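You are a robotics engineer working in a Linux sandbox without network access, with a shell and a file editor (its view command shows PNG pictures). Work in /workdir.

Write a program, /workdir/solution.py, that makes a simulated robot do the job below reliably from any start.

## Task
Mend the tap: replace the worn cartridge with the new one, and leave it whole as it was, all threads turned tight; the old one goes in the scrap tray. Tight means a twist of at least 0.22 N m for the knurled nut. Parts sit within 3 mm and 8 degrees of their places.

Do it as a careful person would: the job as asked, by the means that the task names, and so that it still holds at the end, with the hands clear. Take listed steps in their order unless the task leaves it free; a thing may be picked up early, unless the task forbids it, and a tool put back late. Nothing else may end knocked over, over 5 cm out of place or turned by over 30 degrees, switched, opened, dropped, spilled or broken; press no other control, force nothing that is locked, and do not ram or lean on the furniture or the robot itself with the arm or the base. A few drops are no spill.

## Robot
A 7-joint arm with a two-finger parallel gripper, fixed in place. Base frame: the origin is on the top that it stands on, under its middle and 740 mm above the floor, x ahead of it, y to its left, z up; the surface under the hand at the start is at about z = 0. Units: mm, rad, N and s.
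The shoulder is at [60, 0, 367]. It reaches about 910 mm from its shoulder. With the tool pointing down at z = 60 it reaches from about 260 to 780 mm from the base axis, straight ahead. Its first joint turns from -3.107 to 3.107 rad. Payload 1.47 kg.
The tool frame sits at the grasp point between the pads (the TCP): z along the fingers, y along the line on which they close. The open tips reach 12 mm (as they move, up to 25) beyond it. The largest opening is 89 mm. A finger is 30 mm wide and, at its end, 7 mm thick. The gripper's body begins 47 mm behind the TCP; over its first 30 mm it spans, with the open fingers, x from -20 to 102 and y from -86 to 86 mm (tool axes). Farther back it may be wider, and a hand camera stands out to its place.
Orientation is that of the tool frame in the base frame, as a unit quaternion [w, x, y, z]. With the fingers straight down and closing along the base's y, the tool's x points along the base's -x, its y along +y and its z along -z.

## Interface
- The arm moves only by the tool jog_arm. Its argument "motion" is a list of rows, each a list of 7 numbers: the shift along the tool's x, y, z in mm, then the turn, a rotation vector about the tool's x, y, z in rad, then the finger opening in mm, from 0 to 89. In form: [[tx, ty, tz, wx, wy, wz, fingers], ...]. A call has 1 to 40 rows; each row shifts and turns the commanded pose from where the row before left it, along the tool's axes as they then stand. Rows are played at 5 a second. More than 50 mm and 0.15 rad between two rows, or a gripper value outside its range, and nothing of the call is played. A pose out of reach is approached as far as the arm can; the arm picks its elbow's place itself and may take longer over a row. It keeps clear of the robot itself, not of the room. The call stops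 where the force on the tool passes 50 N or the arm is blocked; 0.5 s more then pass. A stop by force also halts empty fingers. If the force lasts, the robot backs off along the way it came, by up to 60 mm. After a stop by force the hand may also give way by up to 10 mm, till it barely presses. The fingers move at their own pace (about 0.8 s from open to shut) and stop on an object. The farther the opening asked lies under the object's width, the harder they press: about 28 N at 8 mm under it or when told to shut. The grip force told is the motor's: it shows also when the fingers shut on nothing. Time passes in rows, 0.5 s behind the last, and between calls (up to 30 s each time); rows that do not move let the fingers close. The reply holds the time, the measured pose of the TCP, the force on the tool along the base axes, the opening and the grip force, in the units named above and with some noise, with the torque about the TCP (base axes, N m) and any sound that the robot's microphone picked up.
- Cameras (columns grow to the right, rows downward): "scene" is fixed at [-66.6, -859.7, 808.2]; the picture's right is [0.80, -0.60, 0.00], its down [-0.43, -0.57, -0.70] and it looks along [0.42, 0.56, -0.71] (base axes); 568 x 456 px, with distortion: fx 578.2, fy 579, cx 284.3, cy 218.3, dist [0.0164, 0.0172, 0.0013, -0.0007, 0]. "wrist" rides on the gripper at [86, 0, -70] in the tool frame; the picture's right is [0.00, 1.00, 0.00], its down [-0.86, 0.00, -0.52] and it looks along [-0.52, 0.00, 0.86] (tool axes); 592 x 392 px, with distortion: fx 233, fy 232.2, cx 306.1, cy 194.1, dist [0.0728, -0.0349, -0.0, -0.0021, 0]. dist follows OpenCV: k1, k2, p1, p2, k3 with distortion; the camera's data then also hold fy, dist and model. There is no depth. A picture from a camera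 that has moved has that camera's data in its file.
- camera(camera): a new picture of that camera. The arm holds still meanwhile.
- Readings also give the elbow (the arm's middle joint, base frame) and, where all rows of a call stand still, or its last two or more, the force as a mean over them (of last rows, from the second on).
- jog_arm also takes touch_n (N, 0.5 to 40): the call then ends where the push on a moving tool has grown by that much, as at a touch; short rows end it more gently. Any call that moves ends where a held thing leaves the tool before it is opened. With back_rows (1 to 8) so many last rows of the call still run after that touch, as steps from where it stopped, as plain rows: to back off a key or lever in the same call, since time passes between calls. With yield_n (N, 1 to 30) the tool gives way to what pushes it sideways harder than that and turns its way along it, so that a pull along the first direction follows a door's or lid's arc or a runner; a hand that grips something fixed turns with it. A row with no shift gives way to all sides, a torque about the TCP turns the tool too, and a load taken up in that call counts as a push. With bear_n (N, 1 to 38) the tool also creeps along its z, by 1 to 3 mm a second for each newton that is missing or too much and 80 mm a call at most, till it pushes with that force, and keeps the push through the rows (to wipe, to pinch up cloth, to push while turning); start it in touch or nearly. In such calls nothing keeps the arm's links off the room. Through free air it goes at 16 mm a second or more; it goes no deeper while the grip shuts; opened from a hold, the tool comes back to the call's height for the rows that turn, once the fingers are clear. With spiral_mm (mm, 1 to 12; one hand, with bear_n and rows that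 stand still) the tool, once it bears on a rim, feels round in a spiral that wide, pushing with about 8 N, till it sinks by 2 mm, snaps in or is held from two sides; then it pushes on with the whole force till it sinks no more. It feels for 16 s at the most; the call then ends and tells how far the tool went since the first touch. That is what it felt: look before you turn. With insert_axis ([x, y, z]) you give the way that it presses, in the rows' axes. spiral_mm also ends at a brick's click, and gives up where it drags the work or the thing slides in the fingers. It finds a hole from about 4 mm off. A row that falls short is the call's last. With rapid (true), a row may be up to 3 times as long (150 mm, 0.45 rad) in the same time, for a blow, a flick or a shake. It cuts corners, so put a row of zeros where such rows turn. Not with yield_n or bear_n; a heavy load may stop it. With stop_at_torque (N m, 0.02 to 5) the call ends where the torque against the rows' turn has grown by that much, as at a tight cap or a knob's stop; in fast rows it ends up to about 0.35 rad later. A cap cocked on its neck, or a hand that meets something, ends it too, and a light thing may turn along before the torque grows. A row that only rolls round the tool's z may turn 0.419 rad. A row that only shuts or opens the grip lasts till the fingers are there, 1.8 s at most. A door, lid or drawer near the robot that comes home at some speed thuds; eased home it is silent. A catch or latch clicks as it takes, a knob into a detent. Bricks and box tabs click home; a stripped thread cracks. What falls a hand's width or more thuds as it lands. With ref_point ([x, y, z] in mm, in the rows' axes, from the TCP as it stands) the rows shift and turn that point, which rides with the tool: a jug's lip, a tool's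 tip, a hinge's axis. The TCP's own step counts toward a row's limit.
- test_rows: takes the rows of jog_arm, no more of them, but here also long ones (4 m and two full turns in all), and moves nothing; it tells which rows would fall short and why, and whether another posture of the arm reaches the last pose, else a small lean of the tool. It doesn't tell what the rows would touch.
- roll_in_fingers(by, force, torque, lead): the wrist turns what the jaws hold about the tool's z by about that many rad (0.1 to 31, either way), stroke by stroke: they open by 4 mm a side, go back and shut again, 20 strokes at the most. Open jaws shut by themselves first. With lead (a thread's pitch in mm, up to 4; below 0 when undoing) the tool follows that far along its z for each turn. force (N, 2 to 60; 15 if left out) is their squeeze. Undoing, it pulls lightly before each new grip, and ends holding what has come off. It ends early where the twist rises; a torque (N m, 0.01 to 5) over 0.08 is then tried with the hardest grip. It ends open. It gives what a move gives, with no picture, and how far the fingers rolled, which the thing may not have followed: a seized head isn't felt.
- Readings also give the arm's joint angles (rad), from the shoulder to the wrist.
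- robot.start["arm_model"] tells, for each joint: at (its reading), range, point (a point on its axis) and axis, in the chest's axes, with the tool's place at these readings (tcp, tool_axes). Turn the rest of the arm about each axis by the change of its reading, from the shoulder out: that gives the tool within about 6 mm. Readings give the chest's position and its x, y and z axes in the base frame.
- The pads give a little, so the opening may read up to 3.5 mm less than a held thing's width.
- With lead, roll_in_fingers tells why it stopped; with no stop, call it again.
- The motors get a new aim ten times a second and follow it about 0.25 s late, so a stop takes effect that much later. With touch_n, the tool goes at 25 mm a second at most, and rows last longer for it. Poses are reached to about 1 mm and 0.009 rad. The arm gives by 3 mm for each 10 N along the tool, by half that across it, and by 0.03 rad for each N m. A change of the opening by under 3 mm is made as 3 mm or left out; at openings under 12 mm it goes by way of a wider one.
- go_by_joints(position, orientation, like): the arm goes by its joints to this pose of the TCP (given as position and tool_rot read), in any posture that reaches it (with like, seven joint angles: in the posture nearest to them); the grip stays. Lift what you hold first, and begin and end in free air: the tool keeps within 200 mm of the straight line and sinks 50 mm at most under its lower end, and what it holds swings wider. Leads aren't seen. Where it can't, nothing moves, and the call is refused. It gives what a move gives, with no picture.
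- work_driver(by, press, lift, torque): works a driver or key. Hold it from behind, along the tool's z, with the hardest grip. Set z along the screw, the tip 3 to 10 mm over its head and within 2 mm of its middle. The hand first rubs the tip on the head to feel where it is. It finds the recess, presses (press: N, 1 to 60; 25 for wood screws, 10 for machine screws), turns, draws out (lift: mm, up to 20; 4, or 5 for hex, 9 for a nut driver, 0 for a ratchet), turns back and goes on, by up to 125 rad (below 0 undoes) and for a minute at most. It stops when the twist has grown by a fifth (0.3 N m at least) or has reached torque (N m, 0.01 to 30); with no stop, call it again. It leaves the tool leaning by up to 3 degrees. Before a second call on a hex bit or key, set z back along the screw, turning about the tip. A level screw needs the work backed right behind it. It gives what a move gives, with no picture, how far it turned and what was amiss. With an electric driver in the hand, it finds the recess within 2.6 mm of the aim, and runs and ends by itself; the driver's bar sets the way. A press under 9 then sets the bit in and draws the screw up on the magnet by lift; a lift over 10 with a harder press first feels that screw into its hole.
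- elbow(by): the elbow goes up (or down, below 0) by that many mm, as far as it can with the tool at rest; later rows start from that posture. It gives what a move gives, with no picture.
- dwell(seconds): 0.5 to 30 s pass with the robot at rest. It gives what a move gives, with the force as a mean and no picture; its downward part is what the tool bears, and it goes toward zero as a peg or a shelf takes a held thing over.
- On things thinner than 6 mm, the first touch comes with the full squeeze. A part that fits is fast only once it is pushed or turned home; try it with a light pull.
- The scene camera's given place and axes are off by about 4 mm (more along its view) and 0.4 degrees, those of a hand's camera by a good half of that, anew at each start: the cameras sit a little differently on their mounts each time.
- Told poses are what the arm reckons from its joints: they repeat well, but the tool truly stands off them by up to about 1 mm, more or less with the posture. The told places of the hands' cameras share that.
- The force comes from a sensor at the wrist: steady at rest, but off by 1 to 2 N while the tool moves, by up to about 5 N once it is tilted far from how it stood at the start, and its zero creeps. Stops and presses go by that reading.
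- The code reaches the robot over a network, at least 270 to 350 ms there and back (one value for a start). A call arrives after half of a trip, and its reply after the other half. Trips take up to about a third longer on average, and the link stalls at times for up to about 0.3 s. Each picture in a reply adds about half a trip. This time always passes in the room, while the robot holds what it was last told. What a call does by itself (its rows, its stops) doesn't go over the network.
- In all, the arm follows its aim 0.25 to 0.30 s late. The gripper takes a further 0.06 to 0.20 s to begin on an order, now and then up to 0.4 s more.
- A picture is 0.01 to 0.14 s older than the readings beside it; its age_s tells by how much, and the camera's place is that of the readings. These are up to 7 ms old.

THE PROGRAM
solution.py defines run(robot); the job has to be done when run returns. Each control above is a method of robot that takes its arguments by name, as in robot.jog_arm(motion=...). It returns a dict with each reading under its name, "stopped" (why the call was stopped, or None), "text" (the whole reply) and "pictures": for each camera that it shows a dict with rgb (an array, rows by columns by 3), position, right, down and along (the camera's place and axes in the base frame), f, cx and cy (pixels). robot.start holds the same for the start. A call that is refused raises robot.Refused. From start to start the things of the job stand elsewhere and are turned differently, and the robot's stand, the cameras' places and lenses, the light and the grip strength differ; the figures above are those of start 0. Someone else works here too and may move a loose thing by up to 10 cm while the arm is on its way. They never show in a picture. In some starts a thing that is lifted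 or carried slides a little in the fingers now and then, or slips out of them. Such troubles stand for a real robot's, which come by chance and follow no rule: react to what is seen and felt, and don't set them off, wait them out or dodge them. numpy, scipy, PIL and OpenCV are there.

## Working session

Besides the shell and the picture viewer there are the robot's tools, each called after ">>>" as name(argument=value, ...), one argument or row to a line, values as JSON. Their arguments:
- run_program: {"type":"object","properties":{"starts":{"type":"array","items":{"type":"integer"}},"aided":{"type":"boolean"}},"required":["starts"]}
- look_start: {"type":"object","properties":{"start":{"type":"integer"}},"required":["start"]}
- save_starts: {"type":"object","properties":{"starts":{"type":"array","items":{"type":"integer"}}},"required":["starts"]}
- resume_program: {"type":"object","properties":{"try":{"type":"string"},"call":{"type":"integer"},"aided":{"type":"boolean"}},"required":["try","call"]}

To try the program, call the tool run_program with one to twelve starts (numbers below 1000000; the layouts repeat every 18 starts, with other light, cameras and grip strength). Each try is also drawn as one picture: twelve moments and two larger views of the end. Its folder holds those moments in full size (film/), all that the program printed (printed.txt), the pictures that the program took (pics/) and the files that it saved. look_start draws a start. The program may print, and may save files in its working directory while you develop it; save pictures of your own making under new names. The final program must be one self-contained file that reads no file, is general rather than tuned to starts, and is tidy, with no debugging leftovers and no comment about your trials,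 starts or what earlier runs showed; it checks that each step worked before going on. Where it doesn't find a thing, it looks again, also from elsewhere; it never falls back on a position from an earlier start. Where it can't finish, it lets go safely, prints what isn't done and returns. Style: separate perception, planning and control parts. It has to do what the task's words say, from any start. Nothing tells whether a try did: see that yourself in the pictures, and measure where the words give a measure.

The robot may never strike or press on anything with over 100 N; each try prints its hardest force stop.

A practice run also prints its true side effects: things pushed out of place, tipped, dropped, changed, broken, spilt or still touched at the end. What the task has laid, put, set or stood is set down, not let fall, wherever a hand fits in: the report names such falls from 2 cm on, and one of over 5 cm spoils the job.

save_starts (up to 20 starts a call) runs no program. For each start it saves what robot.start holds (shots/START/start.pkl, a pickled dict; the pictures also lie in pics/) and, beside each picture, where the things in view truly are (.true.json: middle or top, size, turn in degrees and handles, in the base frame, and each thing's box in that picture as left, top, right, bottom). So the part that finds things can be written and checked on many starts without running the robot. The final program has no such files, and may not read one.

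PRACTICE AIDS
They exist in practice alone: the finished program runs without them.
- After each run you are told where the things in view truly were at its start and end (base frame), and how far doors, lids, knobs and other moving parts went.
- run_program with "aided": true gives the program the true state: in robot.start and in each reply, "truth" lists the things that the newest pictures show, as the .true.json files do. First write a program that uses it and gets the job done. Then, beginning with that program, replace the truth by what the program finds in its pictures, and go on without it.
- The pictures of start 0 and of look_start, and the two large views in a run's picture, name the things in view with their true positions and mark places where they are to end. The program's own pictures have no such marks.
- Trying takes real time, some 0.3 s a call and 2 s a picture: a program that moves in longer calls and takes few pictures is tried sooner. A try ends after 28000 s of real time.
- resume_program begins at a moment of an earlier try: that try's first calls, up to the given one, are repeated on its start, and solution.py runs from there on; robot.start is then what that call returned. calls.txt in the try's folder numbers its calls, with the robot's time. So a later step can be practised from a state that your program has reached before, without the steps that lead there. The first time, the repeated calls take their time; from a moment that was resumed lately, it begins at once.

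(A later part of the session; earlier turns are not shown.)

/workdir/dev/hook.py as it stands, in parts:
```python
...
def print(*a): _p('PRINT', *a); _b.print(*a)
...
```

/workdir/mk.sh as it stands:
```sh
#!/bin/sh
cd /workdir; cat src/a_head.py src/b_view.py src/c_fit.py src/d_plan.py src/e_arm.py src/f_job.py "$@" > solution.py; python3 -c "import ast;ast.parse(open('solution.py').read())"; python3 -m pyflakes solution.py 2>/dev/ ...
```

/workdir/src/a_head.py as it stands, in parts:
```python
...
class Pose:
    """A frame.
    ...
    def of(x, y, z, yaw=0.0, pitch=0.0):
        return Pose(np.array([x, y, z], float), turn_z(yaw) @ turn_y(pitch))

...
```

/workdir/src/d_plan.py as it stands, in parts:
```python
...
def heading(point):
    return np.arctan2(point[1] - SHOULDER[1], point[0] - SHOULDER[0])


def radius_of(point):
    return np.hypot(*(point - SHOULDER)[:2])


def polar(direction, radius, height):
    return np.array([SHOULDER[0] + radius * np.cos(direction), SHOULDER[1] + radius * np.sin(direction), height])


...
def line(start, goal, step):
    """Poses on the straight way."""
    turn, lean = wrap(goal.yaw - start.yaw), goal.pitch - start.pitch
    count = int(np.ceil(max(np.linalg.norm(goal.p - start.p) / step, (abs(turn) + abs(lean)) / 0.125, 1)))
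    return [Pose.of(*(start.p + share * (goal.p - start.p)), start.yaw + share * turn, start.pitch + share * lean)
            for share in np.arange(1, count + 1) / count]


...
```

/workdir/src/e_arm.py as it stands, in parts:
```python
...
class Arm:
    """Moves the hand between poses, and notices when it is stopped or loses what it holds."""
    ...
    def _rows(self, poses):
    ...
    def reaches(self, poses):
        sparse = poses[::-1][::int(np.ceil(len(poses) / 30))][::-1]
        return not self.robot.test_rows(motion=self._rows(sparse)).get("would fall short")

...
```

```bash
cd /workdir && sed -n 330,600p src/f_job.py; cat dev/hook.py; cat dev/lg.sh; cat dev/x3.py
```

```text
    def recover(self, trouble):
        """Gets the hand free and learns where the part that it had or wanted is now."""
        if self.arm.holding:
            self.lift_clear()
            return self.park()
        hand = self.arm.pose
        self.arm.fingers(max(self.arm.gap, trouble.part.opening) if isinstance(trouble, Missed) else self.arm.gap + 16)
        self.arm.move(self.above(hand))
        self.arm.rise(max(190 - self.arm.pose.p[2], 5))
        self.arm.straighten()
        if isinstance(trouble, Dropped):
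            self.plan.places[trouble.part] = self.fallen_onto_tap(trouble.part, hand) or at_height(hand, 0)
            if self.is_on_tap(trouble.part):
                return
        if isinstance(trouble, Missed):
            self.search(trouble.part)

    def fallen_onto_tap(self, part, hand):
        """The place of a part that has dropped from the hand onto the tap, or None."""
        off_axis = np.hypot(*(hand.p - self.plan.tap.p)[:2])
        if part is WORN:
            return self.plan.home(part) if off_axis < 10 else None
        if off_axis > 40:
            return None
        view = self.look()
        fits = [fit_part(view, part, self.plan.tap.shifted(UP * height), ASKEW, reaches=(8, 5, 2.5, 1.5))
                for height in (part.rest, part.entry, part.entry + 12)]
        place, support = max(fits, key=lambda fit: fit[1])
        return at_height(self.plan.tap, place.p[2]) if support >= SURE and self.plan.on_tap(place) else None

    def attempt(self, step, *parts):
        """Does a step, and does it again after each mishap."""
        trouble = None
        for _ in range(TRIES):
            try:
                if trouble:
                    self.recover(trouble)
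                return step(*parts)
            except (Trouble, self.robot.Refused) as error:
                trouble = error
                print(f"Mishap: {trouble}.")
        raise trouble

    # ---------------------------------------------------------------- the steps

    def is_on_tap(self, part):
        return part in self.plan.places and self.plan.on_tap(self.plan.places[part])

    def pull_off(self, part):
        """Pulls the handle or the dome off the tap and parks it."""
        if not self.is_on_tap(part):
            return
        fast = self.plan.places[part].p[2] == part.home
        view = self.take_from_tap(part, (0, np.pi) if part is HANDLE else (np.pi / 2, -np.pi / 2))
        if fast:
            self.plan.tap = at_height(Pose((view.hand @ self.held).p, self.plan.tap.R), 0)
        if fast and part is DOME:
            seen, support = fit_part(view, part, self.plan.home(part), STANDING)
            bias = view.hand.R.T @ (seen.p - self.plan.home(part).p)
            if support >= SURE and np.linalg.norm(bias) < 3:
                self.arm.mount = self.arm.mount.shifted(-bias)
                self.gripped = self.gripped.shifted(-bias)
        self.arm.rise(18, step=1.5)
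        self.lift_clear()
        self.park()

    def lift_clear(self):
        self.arm.rise(max(CLEAR - (self.arm.pose @ self.held).p[2], 5), step=5.0)

    def unscrew(self):
        """Turns the nut off the tap, unless it only lies there, and parks it."""
        if not self.is_on_tap(NUT):
            return
        self.reach_round(NUT, self.plan.YAWS)
        if self.plan.places[NUT].p[2] < NUT.rest - 2.5 or not self.arm.comes_up(NUT):
            self.arm.opening = 0.0
            if not any("come off" in self.arm.screw(-2 * np.pi, force=30, torque=1.0) for _ in range(6)):
                raise Trouble("the nut does not come off")
        place, _ = fit_part(self.look(), NUT, at_height(self.plan.tap, self.arm.pose.p[2] - NUT.hold), ON_AXIS)
        self.note_grip(NUT, place)
        self.lift_clear()
        self.park()

    def scrap(self):
        """Takes the worn cartridge to the scrap tray."""
        if self.is_on_tap(WORN):
            self.take_from_tap(WORN, self.plan.YAWS)
            self.arm.rise(45, step=3.0)
        else:
            self.take_loose(WORN)
        self.plan.tray = self.plan.tray or self.seek(find_tray)
        for _ in range(TRIES):
            hand = self.choose(self.plan.scrappings(self.held, self.arm.pose))
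            self.travel(self.above(hand))
            self.plan.tray = self.see_tray()
            if self.plan.tray_holds(hand @ self.held, 6) and self.set_down(hand):
                break
        else:
            raise Trouble("the worn cartridge could not be set down in the tray")
        self.search(WORN)
        if not self.plan.tray_holds(self.plan.places[WORN], -3):
            raise Trouble("the worn cartridge is not in the tray")

    def put_on(self, part):
        """Fetches a part and lowers it onto the tap; ends with the open fingers round it."""
        if self.is_on_tap(part):
            if self.plan.places[part].p[2] < part.rest + 1.8:
                return self.reach_round(part, (0, np.pi))
            self.take_from_tap(part, (0, np.pi))
            self.lift_clear()
            self.park()
        self.take_loose(part)
        if self.held.tilt > 0.15:
            self.park()
            self.take_loose(part)
        if part in (NUT, DOME):
            yaw = self.plan.tap_pose(part, self.plan.YAWS).yaw + self.held.yaw
        else:
            yaw = self.plan.places.get(NEW, self.plan.tap).yaw

        def hand_for(height):
            return Pose.of(*self.plan.tap.p[:2], height, yaw) @ self.held.inverse()
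        self.travel(hand_for(part.entry + 18 if part is NEW else CLEAR))
        self.check_hold()
        if self.held.tilt > 0.15:
            raise Trouble(f"the {part.name} has tilted in the fingers")
        self.arm.settle(at_height(hand_for(0), self.arm.pose.p[2]), tolerance=1.0)
        self.descend(hand_for(part.entry + 7))
        self.check_hold()
        self.arm.settle(hand_for(part.entry + 7))
        place = self.sink(part)
        self.plan.places[part] = Pose.of(*self.plan.tap.p[:2], part.rest, place.yaw)
        self.arm.release(part.opening)

    def sink(self, part):
        """Lowers the held part until it rests on the tap, easing it in where it catches."""
        turns = [0.06, -0.12, 0.18, -0.24, 0.3, -0.36] if part in (HANDLE, NEW) else []
        rounds = 2
        while True:
            way = (self.arm.pose @ self.held).p[2] - part.rest + 4
            self.arm.feel(self.arm.pose.shifted(-UP * way), touch=9, step=1.0, yield_n=1.5)
            place, _ = self.check_hold()
            above = place.p[2] - part.rest
            if above < 1.8:
                return place
            if turns and (part is HANDLE or above < 10):
                self.arm.wiggle(turns.pop(0) * (1 if part is HANDLE else 1.6))
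            elif rounds:
                rounds -= 1
                self.arm.feel_round()
            else:
                raise Trouble(f"the {part.name} does not go onto the tap")

    def height_on_tap(self, part):
        """How far above its home the picture shows a part on the tap."""
        place, support = fit_part(self.look(), part, at_height(self.plan.places[part], part.home), ON_AXIS,
                                  reaches=(8, 5, 2.5, 1.5))
        if support < FAINT * (0.5 if part is NUT else 1):      # the cartridge hides half of the nut
            raise Trouble(f"the {part.name} is not seen on the tap")
        self.plan.places[part] = place
        return place.p[2] - part.home

    def fit_cartridge(self):
        self.put_on(NEW)
        self.arm.rise(50)

    def fit_nut(self):
        self.put_on(NUT)
        self.arm.settle(Pose.of(*self.plan.tap.at(UP * (NUT.rest + NUT.hold)), self.arm.pose.yaw))
        for _ in range(8):
            stop = self.arm.screw(2 * np.pi, force=20, torque=NUT_TORQUE)
            if stop:
                break
        self.arm.fingers(NUT.opening)
        if self.height_on_tap(NUT) > 1.2 or "rose to the torque" not in stop:
            self.unscrew()
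            raise Trouble("the nut did not turn down tight")
        self.arm.rise(50)

    def press_on(self, part):
        """Puts the dome or the handle on and presses it home with the fingertips."""
        self.put_on(part)
        self.arm.rise(part.height + 38 - part.hold)
        self.arm.fingers(14 if part is HANDLE else 28)
        over = Pose.of(*self.plan.tap.at(UP * (part.rest + part.height + 32)), self.arm.pose.yaw)
        self.arm.heard("snap")
        for force in (24, 30, 36):
            self.arm.move(over)
            self.arm.settle(over, tolerance=0.7)
            self.arm.feel(over.shifted(-UP * 14), touch=3, step=1.5)
            self.arm.press(force)
            self.arm.rise(12)
            if self.arm.heard("snap"):
                break
        self.arm.fingers(part.opening)
        if self.height_on_tap(part) > 0.9:
            raise Trouble(f"the {part.name} did not snap home")

    def let_go(self):
        """Sets down whatever is still held, and lifts the hand clear."""
        with suppress(Trouble, self.robot.Refused):
            if self.arm.holding:
                self.lift_clear()
                self.park()
        with suppress(Trouble, self.robot.Refused):
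            if self.arm.holding:
                self.arm.feel(at_height(self.arm.pose, 20), touch=4)
        with suppress(Trouble, self.robot.Refused):
            self.arm.release(self.arm.gap + 26)
            self.arm.rise(max(240 - self.arm.pose.p[2], 10))

    def run(self):
        steps = {"finding the tap": (self.survey,),
                 "pulling off the handle": (self.pull_off, HANDLE),
                 "pulling off the dome cover": (self.pull_off, DOME),
                 "undoing the nut": (self.unscrew,),
                 "scrapping the worn cartridge": (self.scrap,),
                 "fitting the new cartridge": (self.fit_cartridge,),
                 "tightening the nut": (self.fit_nut,),
                 "pressing on the dome cover": (self.press_on, DOME),
                 "pressing on the handle": (self.press_on, HANDLE)}
        undone = list(steps)
        for name, (step, *parts) in steps.items():
            try:
                self.attempt(step, *parts)
                undone.remove(name)
            except (Trouble, self.robot.Refused) as error:
                print(f"Gave up {name}: {error}.")
                self.let_go()
                if step != self.scrap or self.is_on_tap(WORN):
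                    break
        self.let_go()
        print(f"Not done: {'; '.join(undone)}." if undone else "The tap is mended.")


def run(robot):
    Job(robot).run()


import builtins as _b, pickle as _pk, sys as _sys, time as _time, traceback as _tb
np.set_printoptions(precision=1, suppress=True, linewidth=200)
_log = open('log.txt', 'w')
def _p(*a): _b.print(*a, file=_log, flush=True)
def print(*a): _p('PRINT', *a); _b.print(*a)
_S = dict(n=0, truth={}, t=0, depth=0, calls=0, job=None)
_NAMES = {'handle': 'tap handle'}
def _true(part):
    t = _S['truth'].get(_NAMES.get(part.name, part.name))
    if not t: return None
    c = np.array(t['centre'], float); y = np.radians(t['yaw'] - 90); f = np.array([np.cos(y), np.sin(y), 0])
    c -= f * (27.5 if part is HANDLE else 1.5 if part in CARTRIDGES else 0); c[2] -= part.height / 2
    return Pose.of(*c, y), t['tilt']
def _err(part, pose):
    t = _true(part)
    if t is None or pose is None: return ''
    return 'err %s %.0fdeg tilt %s' % (_S['job'].arm.pose.R.T @ (pose.p - t[0].p), np.degrees(wrap(pose.yaw - t[0].yaw)), t[1])
_note0 = Arm._note
def _note(self, reply):
    _S['t'] = reply['t']; _S['last'] = reply
    if reply['stopped']: _p('  ' * _S['depth'] + '| stop:', reply['stopped'].replace('the force on the tool changed by as much as was asked','TOUCH').split(';')[0][:70], np.array(reply['position']), np.array(reply['contact_force']), reply['finger_gap'])
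    if reply.get('heard') : _p('  ' * _S['depth'] + '| heard:', reply['heard'])
    return _note0(self, reply)
Arm._note = _note
_look0 = Arm.look
def _look(self, camera='wrist'):
    f = _sys._getframe(1)
    while f.f_code.co_name in ('look', '<listcomp>', '_w'): f = f.f_back
    rep = self.robot.camera(camera=camera); rb = self.robot; self.robot = type('R', (), dict(camera=lambda s, camera: rep))(); v = _look0(self, camera); self.robot = rb; _S['n'] += 1
    _S['truth'] = {t['name']: t for t in rep.get('truth') or []}
    d = dict(rep['pictures'][camera]); d['rgb'] = cv2.imencode('.png', np.asarray(d['rgb']))[1]
    j = _S['job']
    d.update(hand=(self.pose.p, self.pose.R), camera=(v.camera.p, v.camera.R), truth=rep.get('truth'), gap=self.gap, holding=self.holding and self.holding.name,
             tap=j.plan.tap and (j.plan.tap.p, j.plan.tap.R), places={k.name: (q.p, q.R) for k, q in j.plan.places.items()}, held=j.held and (j.held.p, j.held.R))
    _pk.dump(d, open('%03d_%s.pkl' % (_S['n'], f.f_code.co_name), 'wb'))
    return v
Arm.look = _look
_fit0 = fit_part
def fit_part(view, part, pose, spread, **k):
    r = _fit0(view, part, pose, spread, **k)
    if _sys._getframe(1).f_code.co_name != '<listcomp>' and not _sys._getframe(1).f_code.co_name.startswith('find_'):
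        _p('  ' * _S['depth'] + '| #%d fit' % _S['n'], part.name, 'sup %.2f' % r[1], 'moved', r[0].p - pose.p, 'tilt %.1f' % np.degrees(r[0].tilt), _err(part, r[0]))
    return r
_find0 = find_part
def find_part(view, part, *a):
    r = _find0(view, part, *a); _p('  ' * _S['depth'] + '| #%d find' % _S['n'], part.name, a[1:], 'sup %.2f' % r[1], r[0] and r[0].p, _err(part, r[0])); return r
_slide0 = find_slide
def find_slide(view, part, pose):
    r = _slide0(view, part, pose); _p('  ' * _S['depth'] + '| #%d slide' % _S['n'], part.name, 'sup %.2f' % r[1], 'moved', view.hand.R.T @ (r[0].p - pose.p), 'tilt %.1f' % np.degrees(r[0].tilt), _err(part, r[0])); return r
_car0 = Planner.carriage
def _car(self, *a):
    r = _car0(self, *a)
    if _sys._getframe(2).f_code.co_name == 'travel': _p('  ' * _S['depth'] + '| way', ' '.join('%d,%d,%d' % tuple(self.tap.local((q @ a[-1]).p)) for q in r))
    return r
Planner.carriage = _car
_body0 = find_body
def find_body(views, part, point):
    r = _body0(views, part, point); t = _S['truth'].get(_NAMES.get(part.name, part.name))
    _p('  ' * _S['depth'] + '| #%d body' % (_S['n'] - 2), part.name, point, 'sup %.2f tilt %.0f' % (r[1], np.degrees(r[0].tilt)), 'TRUE', t and (t['tilt'], r[0].at(UP * part.height / 2) - t['centre'])); return r
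_str0 = find_strays
def find_strays(*a):
    r = _str0(*a); t = _S['truth'].get(_NAMES.get(a[1].name, a[1].name)); _p('  ' * _S['depth'] + '| #%d strays' % _S['n'], r[:4, :2].round().tolist(), 'TRUE', t and t['centre']); return r
_lug0 = find_lug
def find_lug(*a):
    r = _lug0(*a); _p('  ' * _S['depth'] + '| #%d lug %.2f' % (_S['n'], r[1]), _err(NEW, r[0])); return r
def _show(x):
    if isinstance(x, Pose): return '%s y%.0f p%.0f r%.1f' % (x.p, np.degrees(x.yaw), np.degrees(x.pitch), wrist_roll(x))
    return x.name if isinstance(x, Part) else repr(x)[:30] if isinstance(x, (bool, float, str, int)) else ''
def _wrap(cls, name):
    fn = getattr(cls, name)
    def _w(self, *a, **k):
        if cls is Job: _S['job'] = self
        _p('  ' * _S['depth'] + '%s t=%.0f' % (name, _S['t']), *map(_show, a)); _S['depth'] += 1
        try:
            r = fn(self, *a, **k)
            if _show(r): _p('  ' * _S['depth'] + '->', _show(r))
            if name == 'note_grip': _p('  ' * _S['depth'] + 'held', _show(self.held), 'gap', self.arm.gap)
            if name == 'travel' and abs(self.arm.roll - wrist_roll(self.arm.pose)) > 0.5: _p('  ' * _S['depth'] + 'ROLL', self.arm.roll, _S['last']['elbow'])
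            return r
        except Exception as e:
            _p('  ' * _S['depth'] + 'RAISED', type(e).__name__, e); raise
        finally: _S['depth'] -= 1
    setattr(cls, name, _w)
for _n, _f in list(vars(Job).items()):
    if callable(_f) and _n not in ('__init__', 'look', 'route', 'above', 'descend', 'is_on_tap', 'attempt', 'limber', 'leads', 'sightings'): _wrap(Job, _n)
for _n in ('wiggle', 'feel_round', 'press', 'untwist'): _wrap(Arm, _n)
_run0 = run
def run(robot):
    try: _run0(robot)
    except Exception: _p(_tb.format_exc()); _b.print('EXC', _tb.format_exc()[-250:])
    _b.print('t', _S['t'], 'looks', _S['n'], 'cpu %.0f' % _time.process_time())
#!/bin/sh
# lg.sh run from to
sed -n "/$2/,/$3/p" /workdir/runs/$1/log.txt | cut -c1-170 | grep -v "is_on_tap\|-> False\|-> True\|travel t\|RAISED\|| way\|choose t\|check_hold t\|note_grip t\|inspect t\|spot t"

# forced drops: the part is laid over (steep pitch) or let go in the middle of chosen carries
_F = dict(k=0)
_follow0 = Arm.follow
def _follow(self, poses):
    if self.holding and len(poses) > 4 and _sys._getframe(1).f_code.co_name == 'travel':
        key = (self.holding.name.split()[0], _F.setdefault(self.holding.name, 0)); _F[self.holding.name] += 1
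        if key in DROPS:
            rng = np.random.default_rng(int(abs(self.pose.p[0] * 1000)) % 100000)
            lift, tilt = DROPS[key]
            n = int(rng.integers(2, len(poses) - 1)); part = self.holding
            _follow0(self, poses[:n]); self.rise(lift + 1)
            if tilt:
                tilt = -abs(tilt) if np.cos(self.pose.yaw - heading(self.pose.p)) > 0 else abs(tilt)
                self.move(drawn_in(Pose.of(*self.pose.p, self.pose.yaw, tilt)))
            _p('FORCED DROP', part.name, self.pose.p)
            self.holding = None
            self.fingers(part.opening)
            raise Dropped(part)
    return _follow0(self, poses)
Arm.follow = _follow
```

```bash
cd /workdir && cat src/c_fit.py
```

```text
# An outline is a line on a thing across which one colour channel falls off, going outward.
CHANNELS = {"grey": (1 / 3, 1 / 3, 1 / 3), "wood": (1.0, 0.0, 0.0), "steel": (0.0, 0.0, 1.0), "red": (1.0, -0.5, -0.5),
            "blue": (-0.5, -0.5, 1.0), "yellow": (0.5, 0.5, -1.0), "brown": (1.0, -1.0, 0.0)}
ANY = "any"     # in place of a channel: the colour changes in some way


@dataclass
class Outline:
    points: np.ndarray
    along: np.ndarray
    outward: np.ndarray
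    channel: str
    either_way: bool = False    # the channel may also rise
    weight: float = 1.0

    def only(self, keep):
        return replace(self, points=self.points[keep], along=self.along[keep], outward=self.outward[keep])

    def seen(self, view, pose):
        """Its pixels in a view, and their outward normals."""
        pixels, along, outward = (view.project(pose.at(self.points + shift))
                                  for shift in (0, 0.5 * self.along, 0.5 * self.outward))
        normals = (along - pixels)[:, ::-1] * [1, -1]
        normals /= np.linalg.norm(normals, axis=1, keepdims=True) + 1e-9
        return pixels, normals * np.sign(np.sum(normals * (outward - pixels), 1))[:, None]


def circle(centre, radius, channel, count=48, inward=False, **more):
    angles = np.linspace(0, 2 * np.pi, count, endpoint=False)
    radial = np.column_stack([np.cos(angles), np.sin(angles), np.zeros(count)])
    return Outline(centre + radius * radial, np.cross(UP, radial), -radial if inward else radial, channel, **more)


def segment(start, end, outward, channel, count, **more):
    start, end = np.array(start, float), np.array(end, float)
    along = (end - start) / np.linalg.norm(end - start)
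    return Outline(np.linspace(start, end, count), np.tile(along, (count, 1)), np.tile(outward, (count, 1)),
                   channel, **more)


def dot_outlines(height):
    return [circle([0, -DOT_OFFSET, height], 3.0, "red", 16, weight=1.5),
            circle([0, DOT_OFFSET, height], 3.0, "blue", 16, weight=1.5)]


def tap_outlines(eye):
    """The handle's dots, and those top edges of the board that stand out clearly from eye."""
    outlines = dot_outlines(HANDLE.home + DOT_HEIGHT)
    for axis in (0, 1):
        for sign in (-1, 1):
            outward, along = sign * np.eye(3)[axis], np.eye(3)[1 - axis]
            middle = outward * BOARD_HALF[axis] + UP * BOARD_TOP
            span = along * (BOARD_HALF[1 - axis] - 8)
            slant = (eye - middle) @ outward / (eye[2] - BOARD_TOP)
            if not -0.01 < slant < 0.3:
                edge = segment(middle - span, middle + span, outward, "wood", 20 if axis else 40)
                outlines.append(edge.only(np.abs(edge.points[:, 1]) > 45))
    return outlines


def facing(ring, eye, low, high):
    """The arc of a circle that faces eye by between low and high, as a cosine."""
    share = ring.points[:, :2] @ eye[:2] / np.hypot(*ring.points[0, :2]) / np.hypot(*eye[:2])
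    return ring.only((low <= share) & (share <= high))


def cartridge_outlines(part, eye):
    """The visible edges of the body and the collar."""
    colour = "blue" if part is NEW else "brown"
    across = np.cross(UP, eye) / np.hypot(*eye[:2])
    if np.hypot(*eye[:2]) < 0.2 * eye[2]:
        outlines = [circle([0, 0, 32], 16.5, colour)]
    else:
        outlines = [segment(side * 16.5 + 4 * UP, side * 16.5 + 28 * UP, side, colour, 8) for side in (across, -across)]
        outlines += [facing(circle([0, 0, 0.2], 16.5, colour), eye, 0.3, 1),
                     facing(circle([0, 0, 44.9], 11.7, "grey", either_way=True), eye, -0.85, -0.1)]
    if part is NEW:
        outlines.append(facing(circle([0, 0, 31.8], 12.3, colour, inward=True), eye, 0.3, 1))
    return outlines


def part_outlines(part, eye):
    """What can be seen of a part from eye, which is given in the part's own frame."""
    if part is HANDLE:
        lever = [segment([45, y, 24], [70, y, 26], [0, np.sign(y), 0], "grey", 8, either_way=True, weight=0.5)
                 for y in (-8.5, 8.5)]
        return dot_outlines(DOT_HEIGHT) + [circle([0, 0, 28], 17.0, "grey", 32, either_way=True, weight=0.5)] + lever
    if part is DOME:
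        return [circle([0, 0, 28], 12.85, "steel", inward=True), circle([0, 0, 28], 18.7, "grey", either_way=True),
                facing(circle([0, 0, 19.8], 26.8, "grey", either_way=True), eye, 0.4, 1)]
    if part is NUT:
        return [circle([0, 0, 16], 12.3, "yellow", inward=True), circle([0, 0, 15.6], 23.8, "yellow")]
    return cartridge_outlines(part, eye)


@cache
def section(part):
    """The solid of a part's round body, as a raster over radius and height in half millimetres."""
    raster = np.zeros((64, 144), np.uint8)
    cv2.fillPoly(raster, [np.round(2 * np.array(part.profile)[:, ::-1] + [2, 0]).astype(np.int32)], 1)
    return cv2.erode(raster, np.ones((3, 3), np.uint8)) > 0


def body_outline(part, eye):
    """The creases and the silhouette of a part that can be seen from eye, however it lies."""
    pieces = []
    for (r0, z0), (r1, z1) in zip(part.profile, part.profile[1:] + part.profile[:1]):
        if r0:
            pieces.append(circle([0, 0, z0], r0, ANY, int(1.6 * r0)))
        if z1 > z0 and r0:
            cosine = (r0 + (z0 - eye[2]) * (r0 - r1) / (z1 - z0)) / (np.hypot(*eye[:2]) + 1e-6)
            for side in (-1, 1) * bool(abs(cosine) < 1):
                radial = turn_z(np.arctan2(eye[1], eye[0]) + side * np.arccos(cosine))[:, 0]
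                pieces.append(segment(r0 * radial + z0 * UP, r1 * radial + z1 * UP, radial, ANY, int((z1 - z0) / 3) + 1))
    outline = Outline(*(np.concatenate([getattr(piece, field) for piece in pieces])
                        for field in ("points", "along", "outward")), ANY)
    sight = (eye - outline.points) / np.linalg.norm(eye - outline.points, axis=1, keepdims=True)
    rays = outline.points[:, None] + np.arange(1, 56, 1.3)[:, None] * sight[:, None]
    radius, height = np.hypot(rays[..., 0], rays[..., 1]), rays[..., 2]
    hidden = section(part)[np.clip(2 * radius + 0.5, 0, 63).astype(int), np.clip(2 * height + 2.5, 0, 143).astype(int)]
    return outline.only(~hidden.any(1))


class Edges:
    """Where the picture has the edges that belong to the outlines of a thing near a pose."""

    def __init__(self, view, pose, outlines, reach):
        steps = np.arange(-reach - 1.5, reach + 1.6, 0.5)
        found = []
        for outline in outlines:
            pixels, normals = outline.seen(view, pose)
            profile = view.sample(view.rgb, pixels[:, None] + steps[:, None] * normals[:, None])
            fall = (profile[:, :-4] + profile[:, 1:-3] - profile[:, 3:-1] - profile[:, 4:]) / 2
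            fall = np.abs(fall).mean(-1) if outline.channel is ANY else fall @ CHANNELS[outline.channel]
            fall = np.abs(fall) if outline.either_way else fall
            offsets = steps[2:-2]
            peak = 1 + np.argmax((fall * (1 - 0.4 * (offsets / (reach + 0.5)) ** 2))[:, 1:-1], 1)
            before, top, after = (fall[np.arange(len(peak)), peak + k] for k in (-1, 0, 1))
            offset = offsets[peak] + 0.25 * np.clip((after - before) / (2 * top - before - after + 1e-6), -1, 1)
            clear = (top > 3.5) & (top >= before) & (top >= after) & view.shows(pose.at(outline.points), reach + 3)
            found.append((outline.points, pixels + offset[:, None] * normals, normals,
                          clear * np.clip(top / 15, 0, 1) * outline.weight))
        self.view = view
        self.points, self.pixels, self.normals, self.weights = map(np.concatenate, zip(*found))

    def misses(self, pose, camera=None):
        return np.sum((self.view.project(pose.at(self.points), camera) - self.pixels) * self.normals, 1)

    def support(self, pose):
        """The share of the outlines that the picture bears out."""
        return np.mean((self.weights > 0) & (np.abs(self.misses(pose)) < 1.0))


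def solve(misses, spread):
    """The change that makes the misses (in pixels) least; spread tells what change to expect."""
    spread = np.asarray(spread, float)

    def terms(scaled):
        miss = misses(scaled * spread) / 0.4
        return np.append(np.sign(miss) * np.sqrt(np.log1p(miss ** 2)), scaled)
    return least_squares(terms, np.zeros(len(spread)), method="lm", max_nfev=30 * len(spread)).x * spread


def calibrate(views, tap, mount):
    """Fits the tap's place and the camera's place on the hand to views of the whole tap."""
    for reach in (6, 4, 2, 2):
        edges = [Edges(view, tap, tap_outlines(tap.local(view.camera.p)), reach) for view in views]

        def changed(change):
            return tap @ Pose.of(*change[:2], 0, change[2]), mount.nudged(change[3:])

        def misses(change):
            pose, trial = changed(change)
            return np.concatenate([e.weights * e.misses(pose, e.view.hand @ trial) for e in edges]) / (reach / 2)
        tap, mount = changed(solve(misses, [10, 10, 0.05, 3, 3, 5, 0.006, 0.006, 0.006]))
        for view in views:
            view.camera = view.hand @ mount
    return tap, mount, np.median([e.support(tap) for e in edges])


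def find_dots(views, centre, reach, height):
    """Best place for the handle's pair of dots at a height: their middle and yaw, and a score."""
    grid = level_grid(centre, reach, 1.0, height)
    marks = []
    for view in views:
        log = view.sample(view.log, view.project(grid))
        spots = cv2.GaussianBlur(log, (0, 0), 1.3) - cv2.GaussianBlur(log, (0, 0), 5.0)
        marks.append([spots[..., 0] - spots[..., 1:].max(-1), spots[..., 2] - spots[..., :2].max(-1)])
    red, blue = np.mean(marks, 0)
    best = (None, -np.inf)
    for yaw in np.radians(np.arange(0, 360, 10)):
        dx, dy, _ = turn_z(yaw) @ [0, DOT_OFFSET, 0]
        score = np.minimum(*(cv2.warpAffine(image, np.array([[1, 0, sign * dy], [0, 1, sign * dx]]), image.shape[::-1])
                             for image, sign in ((red, 1), (blue, -1))))
        index = np.unravel_index(score.argmax(), score.shape)
        if score[index] > best[1]:
            best = (Pose.of(*grid[index], yaw), score[index])
    return best


# How far a part may be from where it is thought to be: shifts and turns in the hand's axes.
STANDING = (4, 4, 0, 0, 0, 0.1)
ON_AXIS = (0, 0, 4, 0, 0, 0.1)
ASKEW = (3, 3, 6, 0.1, 0.1, 0.2)
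IN_FINGERS = (2, 1, 4, 0, 0.05, 0.03)
SLID = (3, 1, 4, 0, 0, 0.03)


def fit_part(view, part, pose, spread, reaches=(5, 2.5, 1.5)):
    """Draws a part's pose onto its edges in a view; returns the pose and how well it is borne out."""
    spread = np.array(spread, float) * [1, 1, 1, 1, 1, part is HANDLE]
    for reach in reaches:
        edges = Edges(view, pose, part_outlines(part, pose.local(view.camera.p)), reach)
        frame = Pose(pose.at(UP * part.height), view.hand.R)
        within = frame.inverse() @ pose
        change = solve(lambda c: edges.weights * edges.misses(frame.nudged(c) @ within) / max(reach / 2, 1), spread)
        pose = frame.nudged(change) @ within
    return pose, edges.support(pose)


def find_slide(view, part, pose):
    """The pose of a held part that may have slid or swung between the pads, and its support."""
    best = fit_part(view, part, pose, SLID)
    guesses = [pose.shifted(view.hand.R @ [x, 0, z]) for x in np.arange(-18, 19, 3) for z in np.arange(-18, 22, 3)]
    outlines = part_outlines(part, pose.local(view.camera.p))
    guesses.sort(key=lambda guess: -Edges(view, guess, outlines, 3).weights.sum())
    for guess, spread in [(guess, SLID) for guess in guesses[:4]] + [(guess, IN_FINGERS) for guess in guesses[:4]]:
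        fit = fit_part(view, part, guess, spread, reaches=(5, 2.5, 1.5, 1.5))
        if fit[1] > best[1] + 0.12:
            best = fit
    return best


def ring_contrast(image, step, inside, outside):
    """For each cell of a level grid, the mean over one ring round it less that over another."""
    radius = np.linalg.norm(level_grid((0, 0), max(inside + outside), step, 0), axis=-1)
    plus, minus = ((low <= radius) & (radius <= high) for low, high in (inside, outside))
    return fftconvolve(image, plus / plus.sum() - minus / minus.sum(), "same")


def peaks(grid, score, allowed, size):
    """The allowed points of a grid where the score is the highest in a window, the best first."""
    chosen = allowed & (score == ndimage.maximum_filter(score, size))
    return grid[chosen][np.argsort(-score[chosen])]


def round_marks(view, part, centre, reach, ground):
    """A few places where the view shows the colours of a round part that stands on the ground."""
    if part is NUT:
        image, height, inside, outside = view.yellow, 16, (14, 21), (32, 40)
    elif part is DOME:
        image, height, inside, outside = view.log[..., 2], 28, (14, 17.5), (0, 10)
    else:
        image, height, inside, outside = view.blue if part is NEW else view.wood, 18, (0, 16), (38, 46)
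    grid = level_grid(centre, reach + 40, 1.5, ground + height)
    score = ring_contrast(view.sample(image, view.project(grid)), 1.5, inside, outside)
    near = view.shows(grid, 8) & (np.linalg.norm(grid[..., :2] - centre[:2], axis=-1) < reach)
    return [Pose.of(*point[:2], ground) for point in peaks(grid, score, near & (score > 0.15), 21)[:6]]


def find_part(view, part, centre, reach, ground):
    """A part that stands on the ground within reach of centre: its pose and support, or None and 0."""
    if part is HANDLE:
        dots, score = find_dots([view], centre, reach, ground + DOT_HEIGHT)
        guesses = [dots.shifted(-UP * DOT_HEIGHT)] if score > 0.12 else []
    else:
        guesses = round_marks(view, part, centre, reach, ground)
    fits = [fit_part(view, part, guess, STANDING) for guess in guesses]
    return max(fits, key=lambda fit: fit[1], default=(None, 0.0))


def colour_of(view, part):
    """The pixels that may belong to a part."""
    return view.yellow if part is NUT else view.blue if part is NEW else view.wood if part is WORN else view.steel


def find_strays(view, part, centre, reach, in_sight):
    """Points of the table, the likeliest first, where a view shows a patch of a part's colour and size.

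    in_sight tells for points whether nothing that is known stands between them and the camera.
    """
    grid = level_grid(centre, reach, 4.0, 14.0)
    patches = view.sample(colour_of(view, part), view.project(grid)) * view.shows(grid)
    patches[patches > 0] *= in_sight(grid[patches > 0], view)
    score = ring_contrast(patches, 4.0, (0, part.radius), (48, 60))
    return peaks(grid * [1, 1, 0], score, score > 0.2, 13)


@cache
def skin_points(part):
    """Points on the part that have its colour."""
    corners = np.array(part.profile[:3] if part is NEW else part.profile, float)
    return np.concatenate([circle([0, 0, height], 0.92 * radius, ANY, 10).points
                           for radius, height in (corners[1:] + corners[:-1]) / 2])


def likeness(views, part, pose, shifts, wide):
    """How well the views agree with a part at a pose, for each of some shifts of it."""
    total = 0.0
    for view in views:
        pixels, normals = body_outline(part, pose.local(view.camera.p)).seen(view, pose)
        layers = np.round(np.arctan2(normals[:, 1], normals[:, 0]) * 8 / np.pi).astype(int) % 8
        middle = pose.at(UP * WAIST)
        moves = view.project(middle + shifts) - view.project(middle)
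        ridges = view.wide_ridges if wide else view.ridges
        total += mean_at([ridges[layer] for layer in layers], pixels, moves)
        skin = view.project(pose.at(skin_points(part)))
        total += 0.3 * mean_at([colour_of(view, part)] * len(skin), skin, moves)
    return total / len(views)


def mean_at(images, pixels, moves):
    """The mean over the pixels, each in its own image, for each of some moves of all of them."""
    moves = np.clip(moves.round(), -80, 80).astype(int)
    low, size = moves.min(0), np.ptp(moves, axis=0) + 1
    total = np.zeros(size[::-1], np.float32)
    for image, (column, row) in zip(images, pixels.round().astype(int) + low):
        patch = image[max(row, 0):max(row + size[1], 0), max(column, 0):max(column + size[0], 0)]
        total[max(-row, 0):max(-row, 0) + patch.shape[0], max(-column, 0):max(-column, 0) + patch.shape[1]] += patch
    return total[moves[:, 1] - low[1], moves[:, 0] - low[0]] / len(pixels)


def fit_body(views, part, pose):
    """Draws a part's pose onto its edges in several views."""
    for reach in (5, 3, 2):
        edges = [Edges(view, pose, [body_outline(part, pose.local(view.camera.p))], reach) for view in views]
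        frame = pose @ Pose.of(0, 0, WAIST)

        def changed(change):
            return frame.nudged([*change, 0]) @ Pose.of(0, 0, -WAIST)
        pose = changed(solve(lambda c: np.concatenate([e.weights * e.misses(changed(c)) for e in edges]) / reach,
                             (3, 3, 3, 0.1, 0.1)))
    return pose


def find_body(views, part, point):
    """The pose of a part that stands, lies or leans near a point and a little over it, and its support."""
    flat = level_grid((0, 0), 30, 2.0, 0).reshape(-1, 3)
    shifts = np.concatenate([flat + UP * lift for lift in (0, 4, 8, 13, 18, 23)])
    guesses = []
    for tilt in np.radians([0, 25, 50, 72, 90, 108, 130, 155, 180]):
        for yaw in np.linspace(0, 2 * np.pi, round(32 * np.sin(tilt)) + 1)[:round(32 * np.sin(tilt)) or 1]:
            pose = resting(part, point, point[2], yaw, tilt)
            scores = likeness(views, part, pose, shifts, wide=True)
            guesses.append((scores.max() - 0.03 * abs(np.sin(2 * tilt)), pose.shifted(shifts[scores.argmax()])))
    guesses.sort(key=lambda guess: -guess[0])
    fits = []
    for _, guess in guesses[:10]:
        pose = fit_body(views, part, guess)
        fits.append((likeness(views, part, pose, np.zeros((1, 3)), wide=False)[0], pose))
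    pose = max(fits, key=lambda fit: fit[0])[1]
    support = [Edges(view, pose, [body_outline(part, pose.local(view.camera.p))], 2).support(pose) for view in views]
    colour = [view.sample(colour_of(view, part), view.project(pose.at(skin_points(part)))[None]) for view in views]
    return pose, np.mean(support) * min(np.mean(colour) / 0.6, 1)


def find_lever(views, pose):
    """The standing handle's pose with x along its lever."""
    def clearness(trial):
        return sum(Edges(view, trial, part_outlines(HANDLE, trial.local(view.camera.p)), 2).weights.sum() for view in views)
    return max((Pose.of(*pose.p, yaw) for yaw in np.radians(np.arange(0, 360, 3))), key=clearness)


def find_lug(views, pose):
    """The new cartridge's pose with x along its lug, a white block on the blue body, and a score."""
    yaws = np.radians(np.arange(0, 360, 2))
    radial = np.column_stack([np.cos(yaws), np.sin(yaws), 0 * yaws])
    total, weights = 0.0, 0.3
    for view in views:
        points = pose.p + radial[:, None] * np.array([17.5, 18.5, 19.0, 19.0])[:, None] + np.outer([28, 28, 26, 23], UP)
        light = view.sample(view.rgb[..., 0], view.project(points)).mean(1)
        middle, sides = ndimage.uniform_filter1d(light, 5, mode="wrap"), ndimage.uniform_filter1d(light, 3, mode="wrap")
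        contrast = np.log((middle + 15) / (np.maximum(np.roll(sides, 9), np.roll(sides, -9)) + 15))
        sight = view.camera.p - points[:, 0]
        distance = np.linalg.norm(sight, axis=1)
        weight = (np.sum(sight * radial, 1) / distance > -0.15) * view.shows(points[:, 0]) * (200 / distance) ** 2
        total, weights = total + weight * contrast, weights + weight
    score = total / weights
    return Pose.of(*pose.p, yaws[score.argmax()]), score.max()
```

```bash
cd /workdir && ls runs | tail -15; ls runs/034_start207 | head -20; grep -n -i "short" runs/034_start207/calls.txt | head; sed -n 1,5p runs/034_start207/calls.txt | cut -c1-300; grep -n "stop: \(stopped\|the force\)" runs/034_start207/log.txt | head; grep -rhoi "short[^\"]*" runs/*/log.txt | sort | uniq -c | head
```

```text
033_start200
033_start201
033_start202
034_start203
034_start204
034_start205
034_start206
034_start207
034_start208
034_start209
034_start210
034_start211
034_start212
034_start213
034_start214
001_survey.pkl
002_survey.pkl
003_survey.pkl
004_survey.pkl
005_survey.pkl
006_survey.pkl
007_note_grip.pkl
008_park.pkl
009_check_hold.pkl
010_note_grip.pkl
011_park.pkl
012_check_hold.pkl
013_unscrew.pkl
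014_note_grip.pkl
015_park.pkl
016_check_hold.pkl
017_note_grip.pkl
018_see_tray.pkl
019_check_hold.pkl
020_sightings.pkl
1 0.2 s camera
2 2.7 s elbow
3 11.7 s jog_arm
4 14.2 s jog_arm
5 14.6 s camera
34:        | stop: stopped in row 16: TOUCH [260.4 142.7  29.3] [ 0.1  0.1 -0.4] 39.6
35:        | stop: stopped in row 2: TOUCH [260.4 142.7  29.3] [ 0.2 -0.1  0.4] 39.6
63:        | stop: stopped in row 17: TOUCH [ 400.8 -177.    26.7] [0.2 0.  0.1] 52.4
64:        | stop: stopped in row 3: TOUCH [ 400.7 -177.1   26.7] [ 0.  -0.2  0.2] 52.4
90:        | stop: stopped in row 15: TOUCH [200.5 303.2  26. ] [ 0.2 -0.2  0.3] 46.0
91:        | stop: stopped in row 2: TOUCH [200.5 303.2  26. ] [0.2 0.1 0.2] 46.0
112:      | stop: stopped in row 16: TOUCH [363.5 235.3  65.3] [-0.1  0.3  0.3] 23.9
113:      | stop: stopped in row 3: TOUCH [363.4 235.2  65.3] [ 0.  -0.3  0.5] 23.9
179:      | stop: stopped in row 4: the force on the tool passed its limit at 55 N (the  [260.6  21.3  95.4] [-2.6  2.6  3. ] 46.5
201:        | stop: stopped in row 14: TOUCH [200.6 302.8  26.9] [-0.1  0.1 -0.2] 46.5
```

```bash
cd /workdir && cat src/b_view.py; cat dev/ed.py; ls dev
```

```text
# ======================================================================================
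# Perception
# ======================================================================================

def told_camera(picture):
    axes = np.column_stack([picture["right"], picture["down"], picture["along"]])
    return Pose(np.array(picture["position"], float), Rotation.from_matrix(axes).as_matrix())


class View:
    """One picture with its camera, and the hand that carried it, if any."""

    def __init__(self, picture, camera, hand=None):
        self.rgb = np.asarray(picture["rgb"], np.float32)
        self.camera, self.hand = camera, hand
        self.focal = np.array([picture["f"], picture.get("fy", picture["f"])], float)
        self.centre = np.array([picture["cx"], picture["cy"]], float)
        self.dist = np.array(picture.get("dist", [0] * 5), float)

    def project(self, points, camera=None):
        """Pixels of points; those outside the lens's cone land far outside the picture."""
        q = (camera or self.camera).local(points)
        depth = np.maximum(q[..., 2], 1e-3)
        x, y = q[..., 0] / depth, q[..., 1] / depth
        r = np.minimum(x * x + y * y, 2.6)
        k1, k2, p1, p2, k3 = self.dist
        gain = 1 + r * (k1 + r * (k2 + r * k3))
        inside = r < 2.6
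        u = x * gain + inside * (2 * p1 * x * y + p2 * (r + 2 * x * x))
        v = y * gain + inside * (p1 * (r + 2 * y * y) + 2 * p2 * x * y)
        return np.clip(np.stack([u, v], -1) * self.focal + self.centre, -9999, 9999)

    def shows(self, points, border=2):
        pixels = self.project(points)
        return np.all((pixels > border) & (pixels < np.array(self.rgb.shape[1::-1]) - 1 - border), -1)

    @staticmethod
    def sample(image, pixels, outside=0.0):
        """Interpolated values of an image at a two-dimensional array of pixels."""
        pixels = pixels.astype(np.float32)
        return cv2.remap(np.asarray(image, np.float32), pixels[..., 0], pixels[..., 1], cv2.INTER_LINEAR,
                         borderValue=(outside,) * 3)

    @cached_property
    def log(self):
        return np.log(cv2.GaussianBlur(self.rgb, (0, 0), 0.7) + 6)

    @cached_property
    def grey(self):
        return np.sqrt(self.rgb.mean(-1) + 4)

    @cached_property
    def warm(self):
        """Log ratios red over green and green over blue."""
        return self.log[..., 0] - self.log[..., 1], self.log[..., 1] - self.log[..., 2]

    @cached_property
    def wood(self):
        rg, gb = self.warm
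        return (rg > 0.08) & (rg < 0.62) & (gb > 0.22)

    @cached_property
    def red(self):
        rg, gb = self.warm
        return (rg > 0.7) & (gb < 0.45 * rg)

    @cached_property
    def yellow(self):
        rg, gb = self.warm
        return gb - 2 * np.abs(rg) > 0.3

    @cached_property
    def blue(self):
        return self.log[..., 2] - self.log[..., :2].max(-1) > 0.35

    @cached_property
    def table(self):
        """Pixels that show the green table top."""
        rg, gb = (cv2.GaussianBlur(ratio, (0, 0), 1.0) for ratio in self.warm)
        green = (gb - rg) / 2
        fits = (rg < 0) & (gb > -0.1) & (self.rgb[..., 1] > 18)
        sure = green[fits & (green > 0.11)]
        if sure.size < 500:
            return np.zeros(green.shape, bool)
        mask = (fits & (green > 0.64 * np.median(sure))).astype(np.uint8)
        return cv2.morphologyEx(mask, cv2.MORPH_OPEN, np.ones((4, 4), np.uint8)) > 0

    @cached_property
    def steel(self):
        return ~(self.table | self.wood | self.red | self.yellow | self.blue)

    @cached_property
    def ridges(self):
        """For eight directions of the normal, how clear an edge each pixel shows, from 0 to 1."""
        light = cv2.GaussianBlur(np.sqrt(self.rgb + 4), (0, 0), 0.8)
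        dx, dy = cv2.Sobel(light, -1, 1, 0), cv2.Sobel(light, -1, 0, 1)
        slopes = np.array([np.linalg.norm(np.cos(angle) * dx + np.sin(angle) * dy, axis=-1)
                           for angle in np.arange(8) * np.pi / 8], np.float32)
        clear = np.maximum(slopes - 1.5 * np.roll(slopes, 4, 0), 0)
        return clear / (clear + 3 * np.median(slopes) + 1.5)

    @cached_property
    def wide_ridges(self):
        return ndimage.gaussian_filter(ndimage.maximum_filter(self.ridges, (1, 3, 3)), (0, 1, 1))


def level_grid(centre, reach, step, height):
    offsets = np.arange(-round(reach / step), round(reach / step) + 1) * step
    x, y = np.meshgrid(centre[0] + offsets, centre[1] + offsets, indexing="ij")
    return np.stack([x, y, np.full_like(x, height)], -1)


def find_rectangle(view, mask, height, half, hollow, centre, reach, step):
    """Best place on the table for a level rectangle (with a hollow) that mask shows, and its score."""
    grid = level_grid(centre, reach, step, height)
    pixels = view.project(grid)
    seen, table = view.sample(mask, pixels), view.sample(view.table, pixels)
    offsets = level_grid((0, 0), np.hypot(*half) + 30, step, 0)
    best = (None, -np.inf)
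    yaws = np.radians(np.arange(0, 180, 6))
    for _ in range(2):
        for yaw in yaws:
            local = np.abs(offsets @ turn_z(yaw))[..., :2]
            whole = np.all(local < half, -1)
            within = whole & ~np.all(local < hollow, -1)
            around = np.all(local < half + 28, -1) & ~np.all(local < half + 6, -1)
            core = np.all(local < hollow - 6, -1)
            around = around / around.sum()
            score = (fftconvolve(seen, within / within.sum() - around - 0.7 * core / max(core.sum(), 1), "same")
                     + 0.6 * fftconvolve(table, around - whole / whole.sum(), "same"))
            index = np.unravel_index(score.argmax(), score.shape)
            if score[index] > best[1]:
                best = (Pose.of(*grid[index][:2], 0, yaw), score[index])
        yaws = best[0].yaw + np.radians([-4, -2, 2, 4])
    return best


def find_board(view, centre=(250, 0), reach=850):
    """The tap's board, roughly; the lever's side is taken to be the one toward the robot."""
    board, score = find_rectangle(view, view.wood, BOARD_TOP - 4, BOARD_HALF, BOARD_HALF - 15, centre, reach, 4.0)
    if score < 0.6:
        return None
    return board if board.R[:, 0] @ board.p < 0 else board @ Pose.of(0, 0, 0, np.pi)


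def find_tray(view, centre=(250, 0), reach=850, step=5.0):
    tray, score = find_rectangle(view, view.red, 18, TRAY_HALF, np.zeros(2), centre, reach, step)
    return tray if score > 0.85 else None
def sub(f,a,b,n=1):
    f='/workdir/src/'+{'A':'a_head','B':'b_view','C':'c_fit','D':'d_plan','E':'e_arm','F':'f_job'}.get(f,f)+'.py'
    s=open(f).read(); assert s.count(a)>=1,(f,a); open(f,'w').write(s.replace(a,b) if n==0 else s.replace(a,b,n))
def cut(f,a,b,new):
    """replace from the text a up to (not including) the text b"""
    f='/workdir/src/'+{'A':'a_head','B':'b_view','C':'c_fit','D':'d_plan','E':'e_arm','F':'f_job'}.get(f,f)+'.py'
    s=open(f).read(); i=s.index(a); j=s.index(b,i+1) if b else len(s); open(f,'w').write(s[:i]+new+s[j:])
base.py
e1.py
e10.py
e11.py
e12.py
e13.py
e14.py
e15.py
e16.py
e17.py
e18.py
e2.py
e3.py
e4.py
e5.py
e6.py
e7.py
e8.py
e9.py
ed.py
fallback_033.py
geo.py
hook.py
lg.sh
lib.py
mont.py
slides.py
t1.py
t10.py
t11.py
t12.py
t13.py
t14.py
t15.py
t16.py
t17.py
t18.py
t2.py
t3.py
t4.py
t5.py
t6.py
t7.py
t8.py
t9.py
v.py
x1.py
x2.py
x3.py
```

```bash
cd /workdir && cp -r src /tmp/src_034 && cat > /tmp/x.py <<'EOF'

def run(robot):
    arm = Arm(robot)
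    h0 = heading(arm.pose.p)
    for z in (30, 60, 100, 150, 200, 250, 345):
        out = []
        for roll in (0, 1.5, -1.5, 2.4):
            best = None
            for r in range(260, 120, -6):
                ok = arm.reaches([Pose.of(*polar(h0, 320, z), h0 - roll), Pose.of(*polar(h0, r, z), h0 - roll)])
                if not ok: break
                best = r
            out.append(best)
        print(z, out)
    rows = arm._rows(line(arm.pose, Pose.of(*polar(h0, 120, 250), arm.pose.yaw), 30) + [Pose.of(*polar(h0, 150, 250), arm.pose.yaw), Pose.of(*polar(h0, 190, 250), arm.pose.yaw), Pose.of(*polar(h0, 230, 250), arm.pose.yaw), Pose.of(*polar(h0, 270, 250), arm.pose.yaw)])
    r = robot.jog_arm(motion=rows)
    print(len(rows), {k: v for k, v in r.items() if k not in ('pictures', 'text')})
    print(r['text'])
    print(radius_of(np.array(r['position'])))
EOF
./mk.sh /tmp/x.py
```

```text
(no output)
```

>>> run_program(
  starts=[0],
  aided=true,
)

```text
start 0: the program ran to its end; ended at 145 s after 385 calls; force stops 0; side effects: none; picture: runs/035_start0/film.png
truly, at the start (base frame, mm): new cartridge middle [476.0, -621.0, 33.0], turned 119.0 degrees; dome cover middle [325.0, -500.0, 104.0], turned -90.0 degrees; tap handle middle [298.0, -500.0, 138.0], turned -90.0 degrees; scrap top [282.0, -183.0, 4.0], turned -122.0 degrees; scrap tray middle [282.0, -183.0, 13.0], turned -122.0 degrees; tap leaflet middle [532.0, -188.0, 133.0], turned -88.0 degrees
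truly, at the end (base frame, mm): new cartridge middle [476.0, -621.0, 33.0], turned 119.0 degrees; dome cover middle [325.0, -500.0, 104.0], turned -90.0 degrees; tap handle middle [298.0, -500.0, 138.0], turned -90.0 degrees; scrap top [282.0, -183.0, 4.0], turned -122.0 degrees; scrap tray middle [282.0, -183.0, 13.0], turned -122.0 degrees; tap leaflet middle [532.0, -188.0, 133.0], turned -88.0 degrees
30 [176, 230, None, 200]
60 [146, 218, None, 140]
100 [170, 206, None, 188]
150 [170, 170, None, 182]
200 [140, 152, None, 152]
250 [134, 152, None, 122]
345 [122, 140, None, 122]
12 {'stopped': None, 't': 145.1, 'position': [137.2, -99.0, 253.5], 'tool_rot': [0.001, 0.0, 1.0, -0.001], 'contact_force': [0.4, -0.5, -0.2], 'ft_torque': [0.08, 0.05, -0.01], 'finger_gap': 88.7, 'gripper_force': 0.1, 'joint angles': [-0.426, -1.663, -0.414, 3.108, -0.417, 1.691, 2.704], 'elbow': [-217.9, 103.0, 388.2], 'out of reach, approached as far as the arm can': "row 8 (row 8: the arm would meet the robot's body; short by 6.0 mm and 0.0 rad)", "joints allow a turn about the tool's z of": [0.0, 0.0], 'chest position': [-0.0, 0.1, 367.0], 'chest axes': [[1.0, 0.0, 0.0], [0.0, 1.0, 0.0], [0.0, 0.0, 1.0]], 'truth': [{'name': 'new cartridge', 'centre': [476.0, -621.0, 33.0], 'size': [33.0, 36.0, 66.0], 'yaw': 119.0, 'tilt': 0, 'foot_top_z': [0.0, 66.0]}, {'name': 'dome cover', 'centre': [325.0, -500.0, 104.0], 'size': [53.0, 53.0, 28.0], 'yaw': -90.0, 'tilt': 0, 'foot_top_z': [90.0, 118.0]}, {'name': 'tap handle', 'centre': [298.0, -500.0, 138.0], 'size': [40.0, 95.0, 32.0], 'yaw': -90.0, 'tilt': 0, 'foot_top_z': [122.0, 154.0]}, {'name': 'scrap', 'top': [282.0, -183.0, 4.0], 'size': [124.0, 94.0], 'yaw': -122.0}, {'name': 'scrap tray', 'centre': [282.0, -183.0, 13.0], 'size': [130.0, 100.0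, 25.0], 'yaw': -122.0, 'tilt': 0, 'foot_top_z': [0.0, 25.0]}, {'name': 'tap leaflet', 'centre': [532.0, -188.0, 133.0], 'size': [420.0, 193.0, 265.0], 'yaw': -88.0, 'tilt': 0, 'foot_top_z': [0.0, 265.0]}]}
t: 145.1
position: [137.2, -99.0, 253.5]
tool_rot: [0.001, 0.0, 1.0, -0.001]
contact_force: [0.4, -0.5, -0.2]
ft_torque: [0.08, 0.05, -0.01]
finger_gap: 88.7
gripper_force: 0.1
joint angles: [-0.426, -1.663, -0.414, 3.108, -0.417, 1.691, 2.704]
elbow: [-217.9, 103.0, 388.2]
out of reach, approached as far as the arm can: row 8 (row 8: the arm would meet the robot's body; short by 6.0 mm and 0.0 rad)
joints allow a turn about the tool's z of: [0.0, 0.0]
chest position: [-0.0, 0.1, 367.0]
chest axes: [[1.0, 0.0, 0.0], [0.0, 1.0, 0.0], [0.0, 0.0, 1.0]]
125.54218414540986
```

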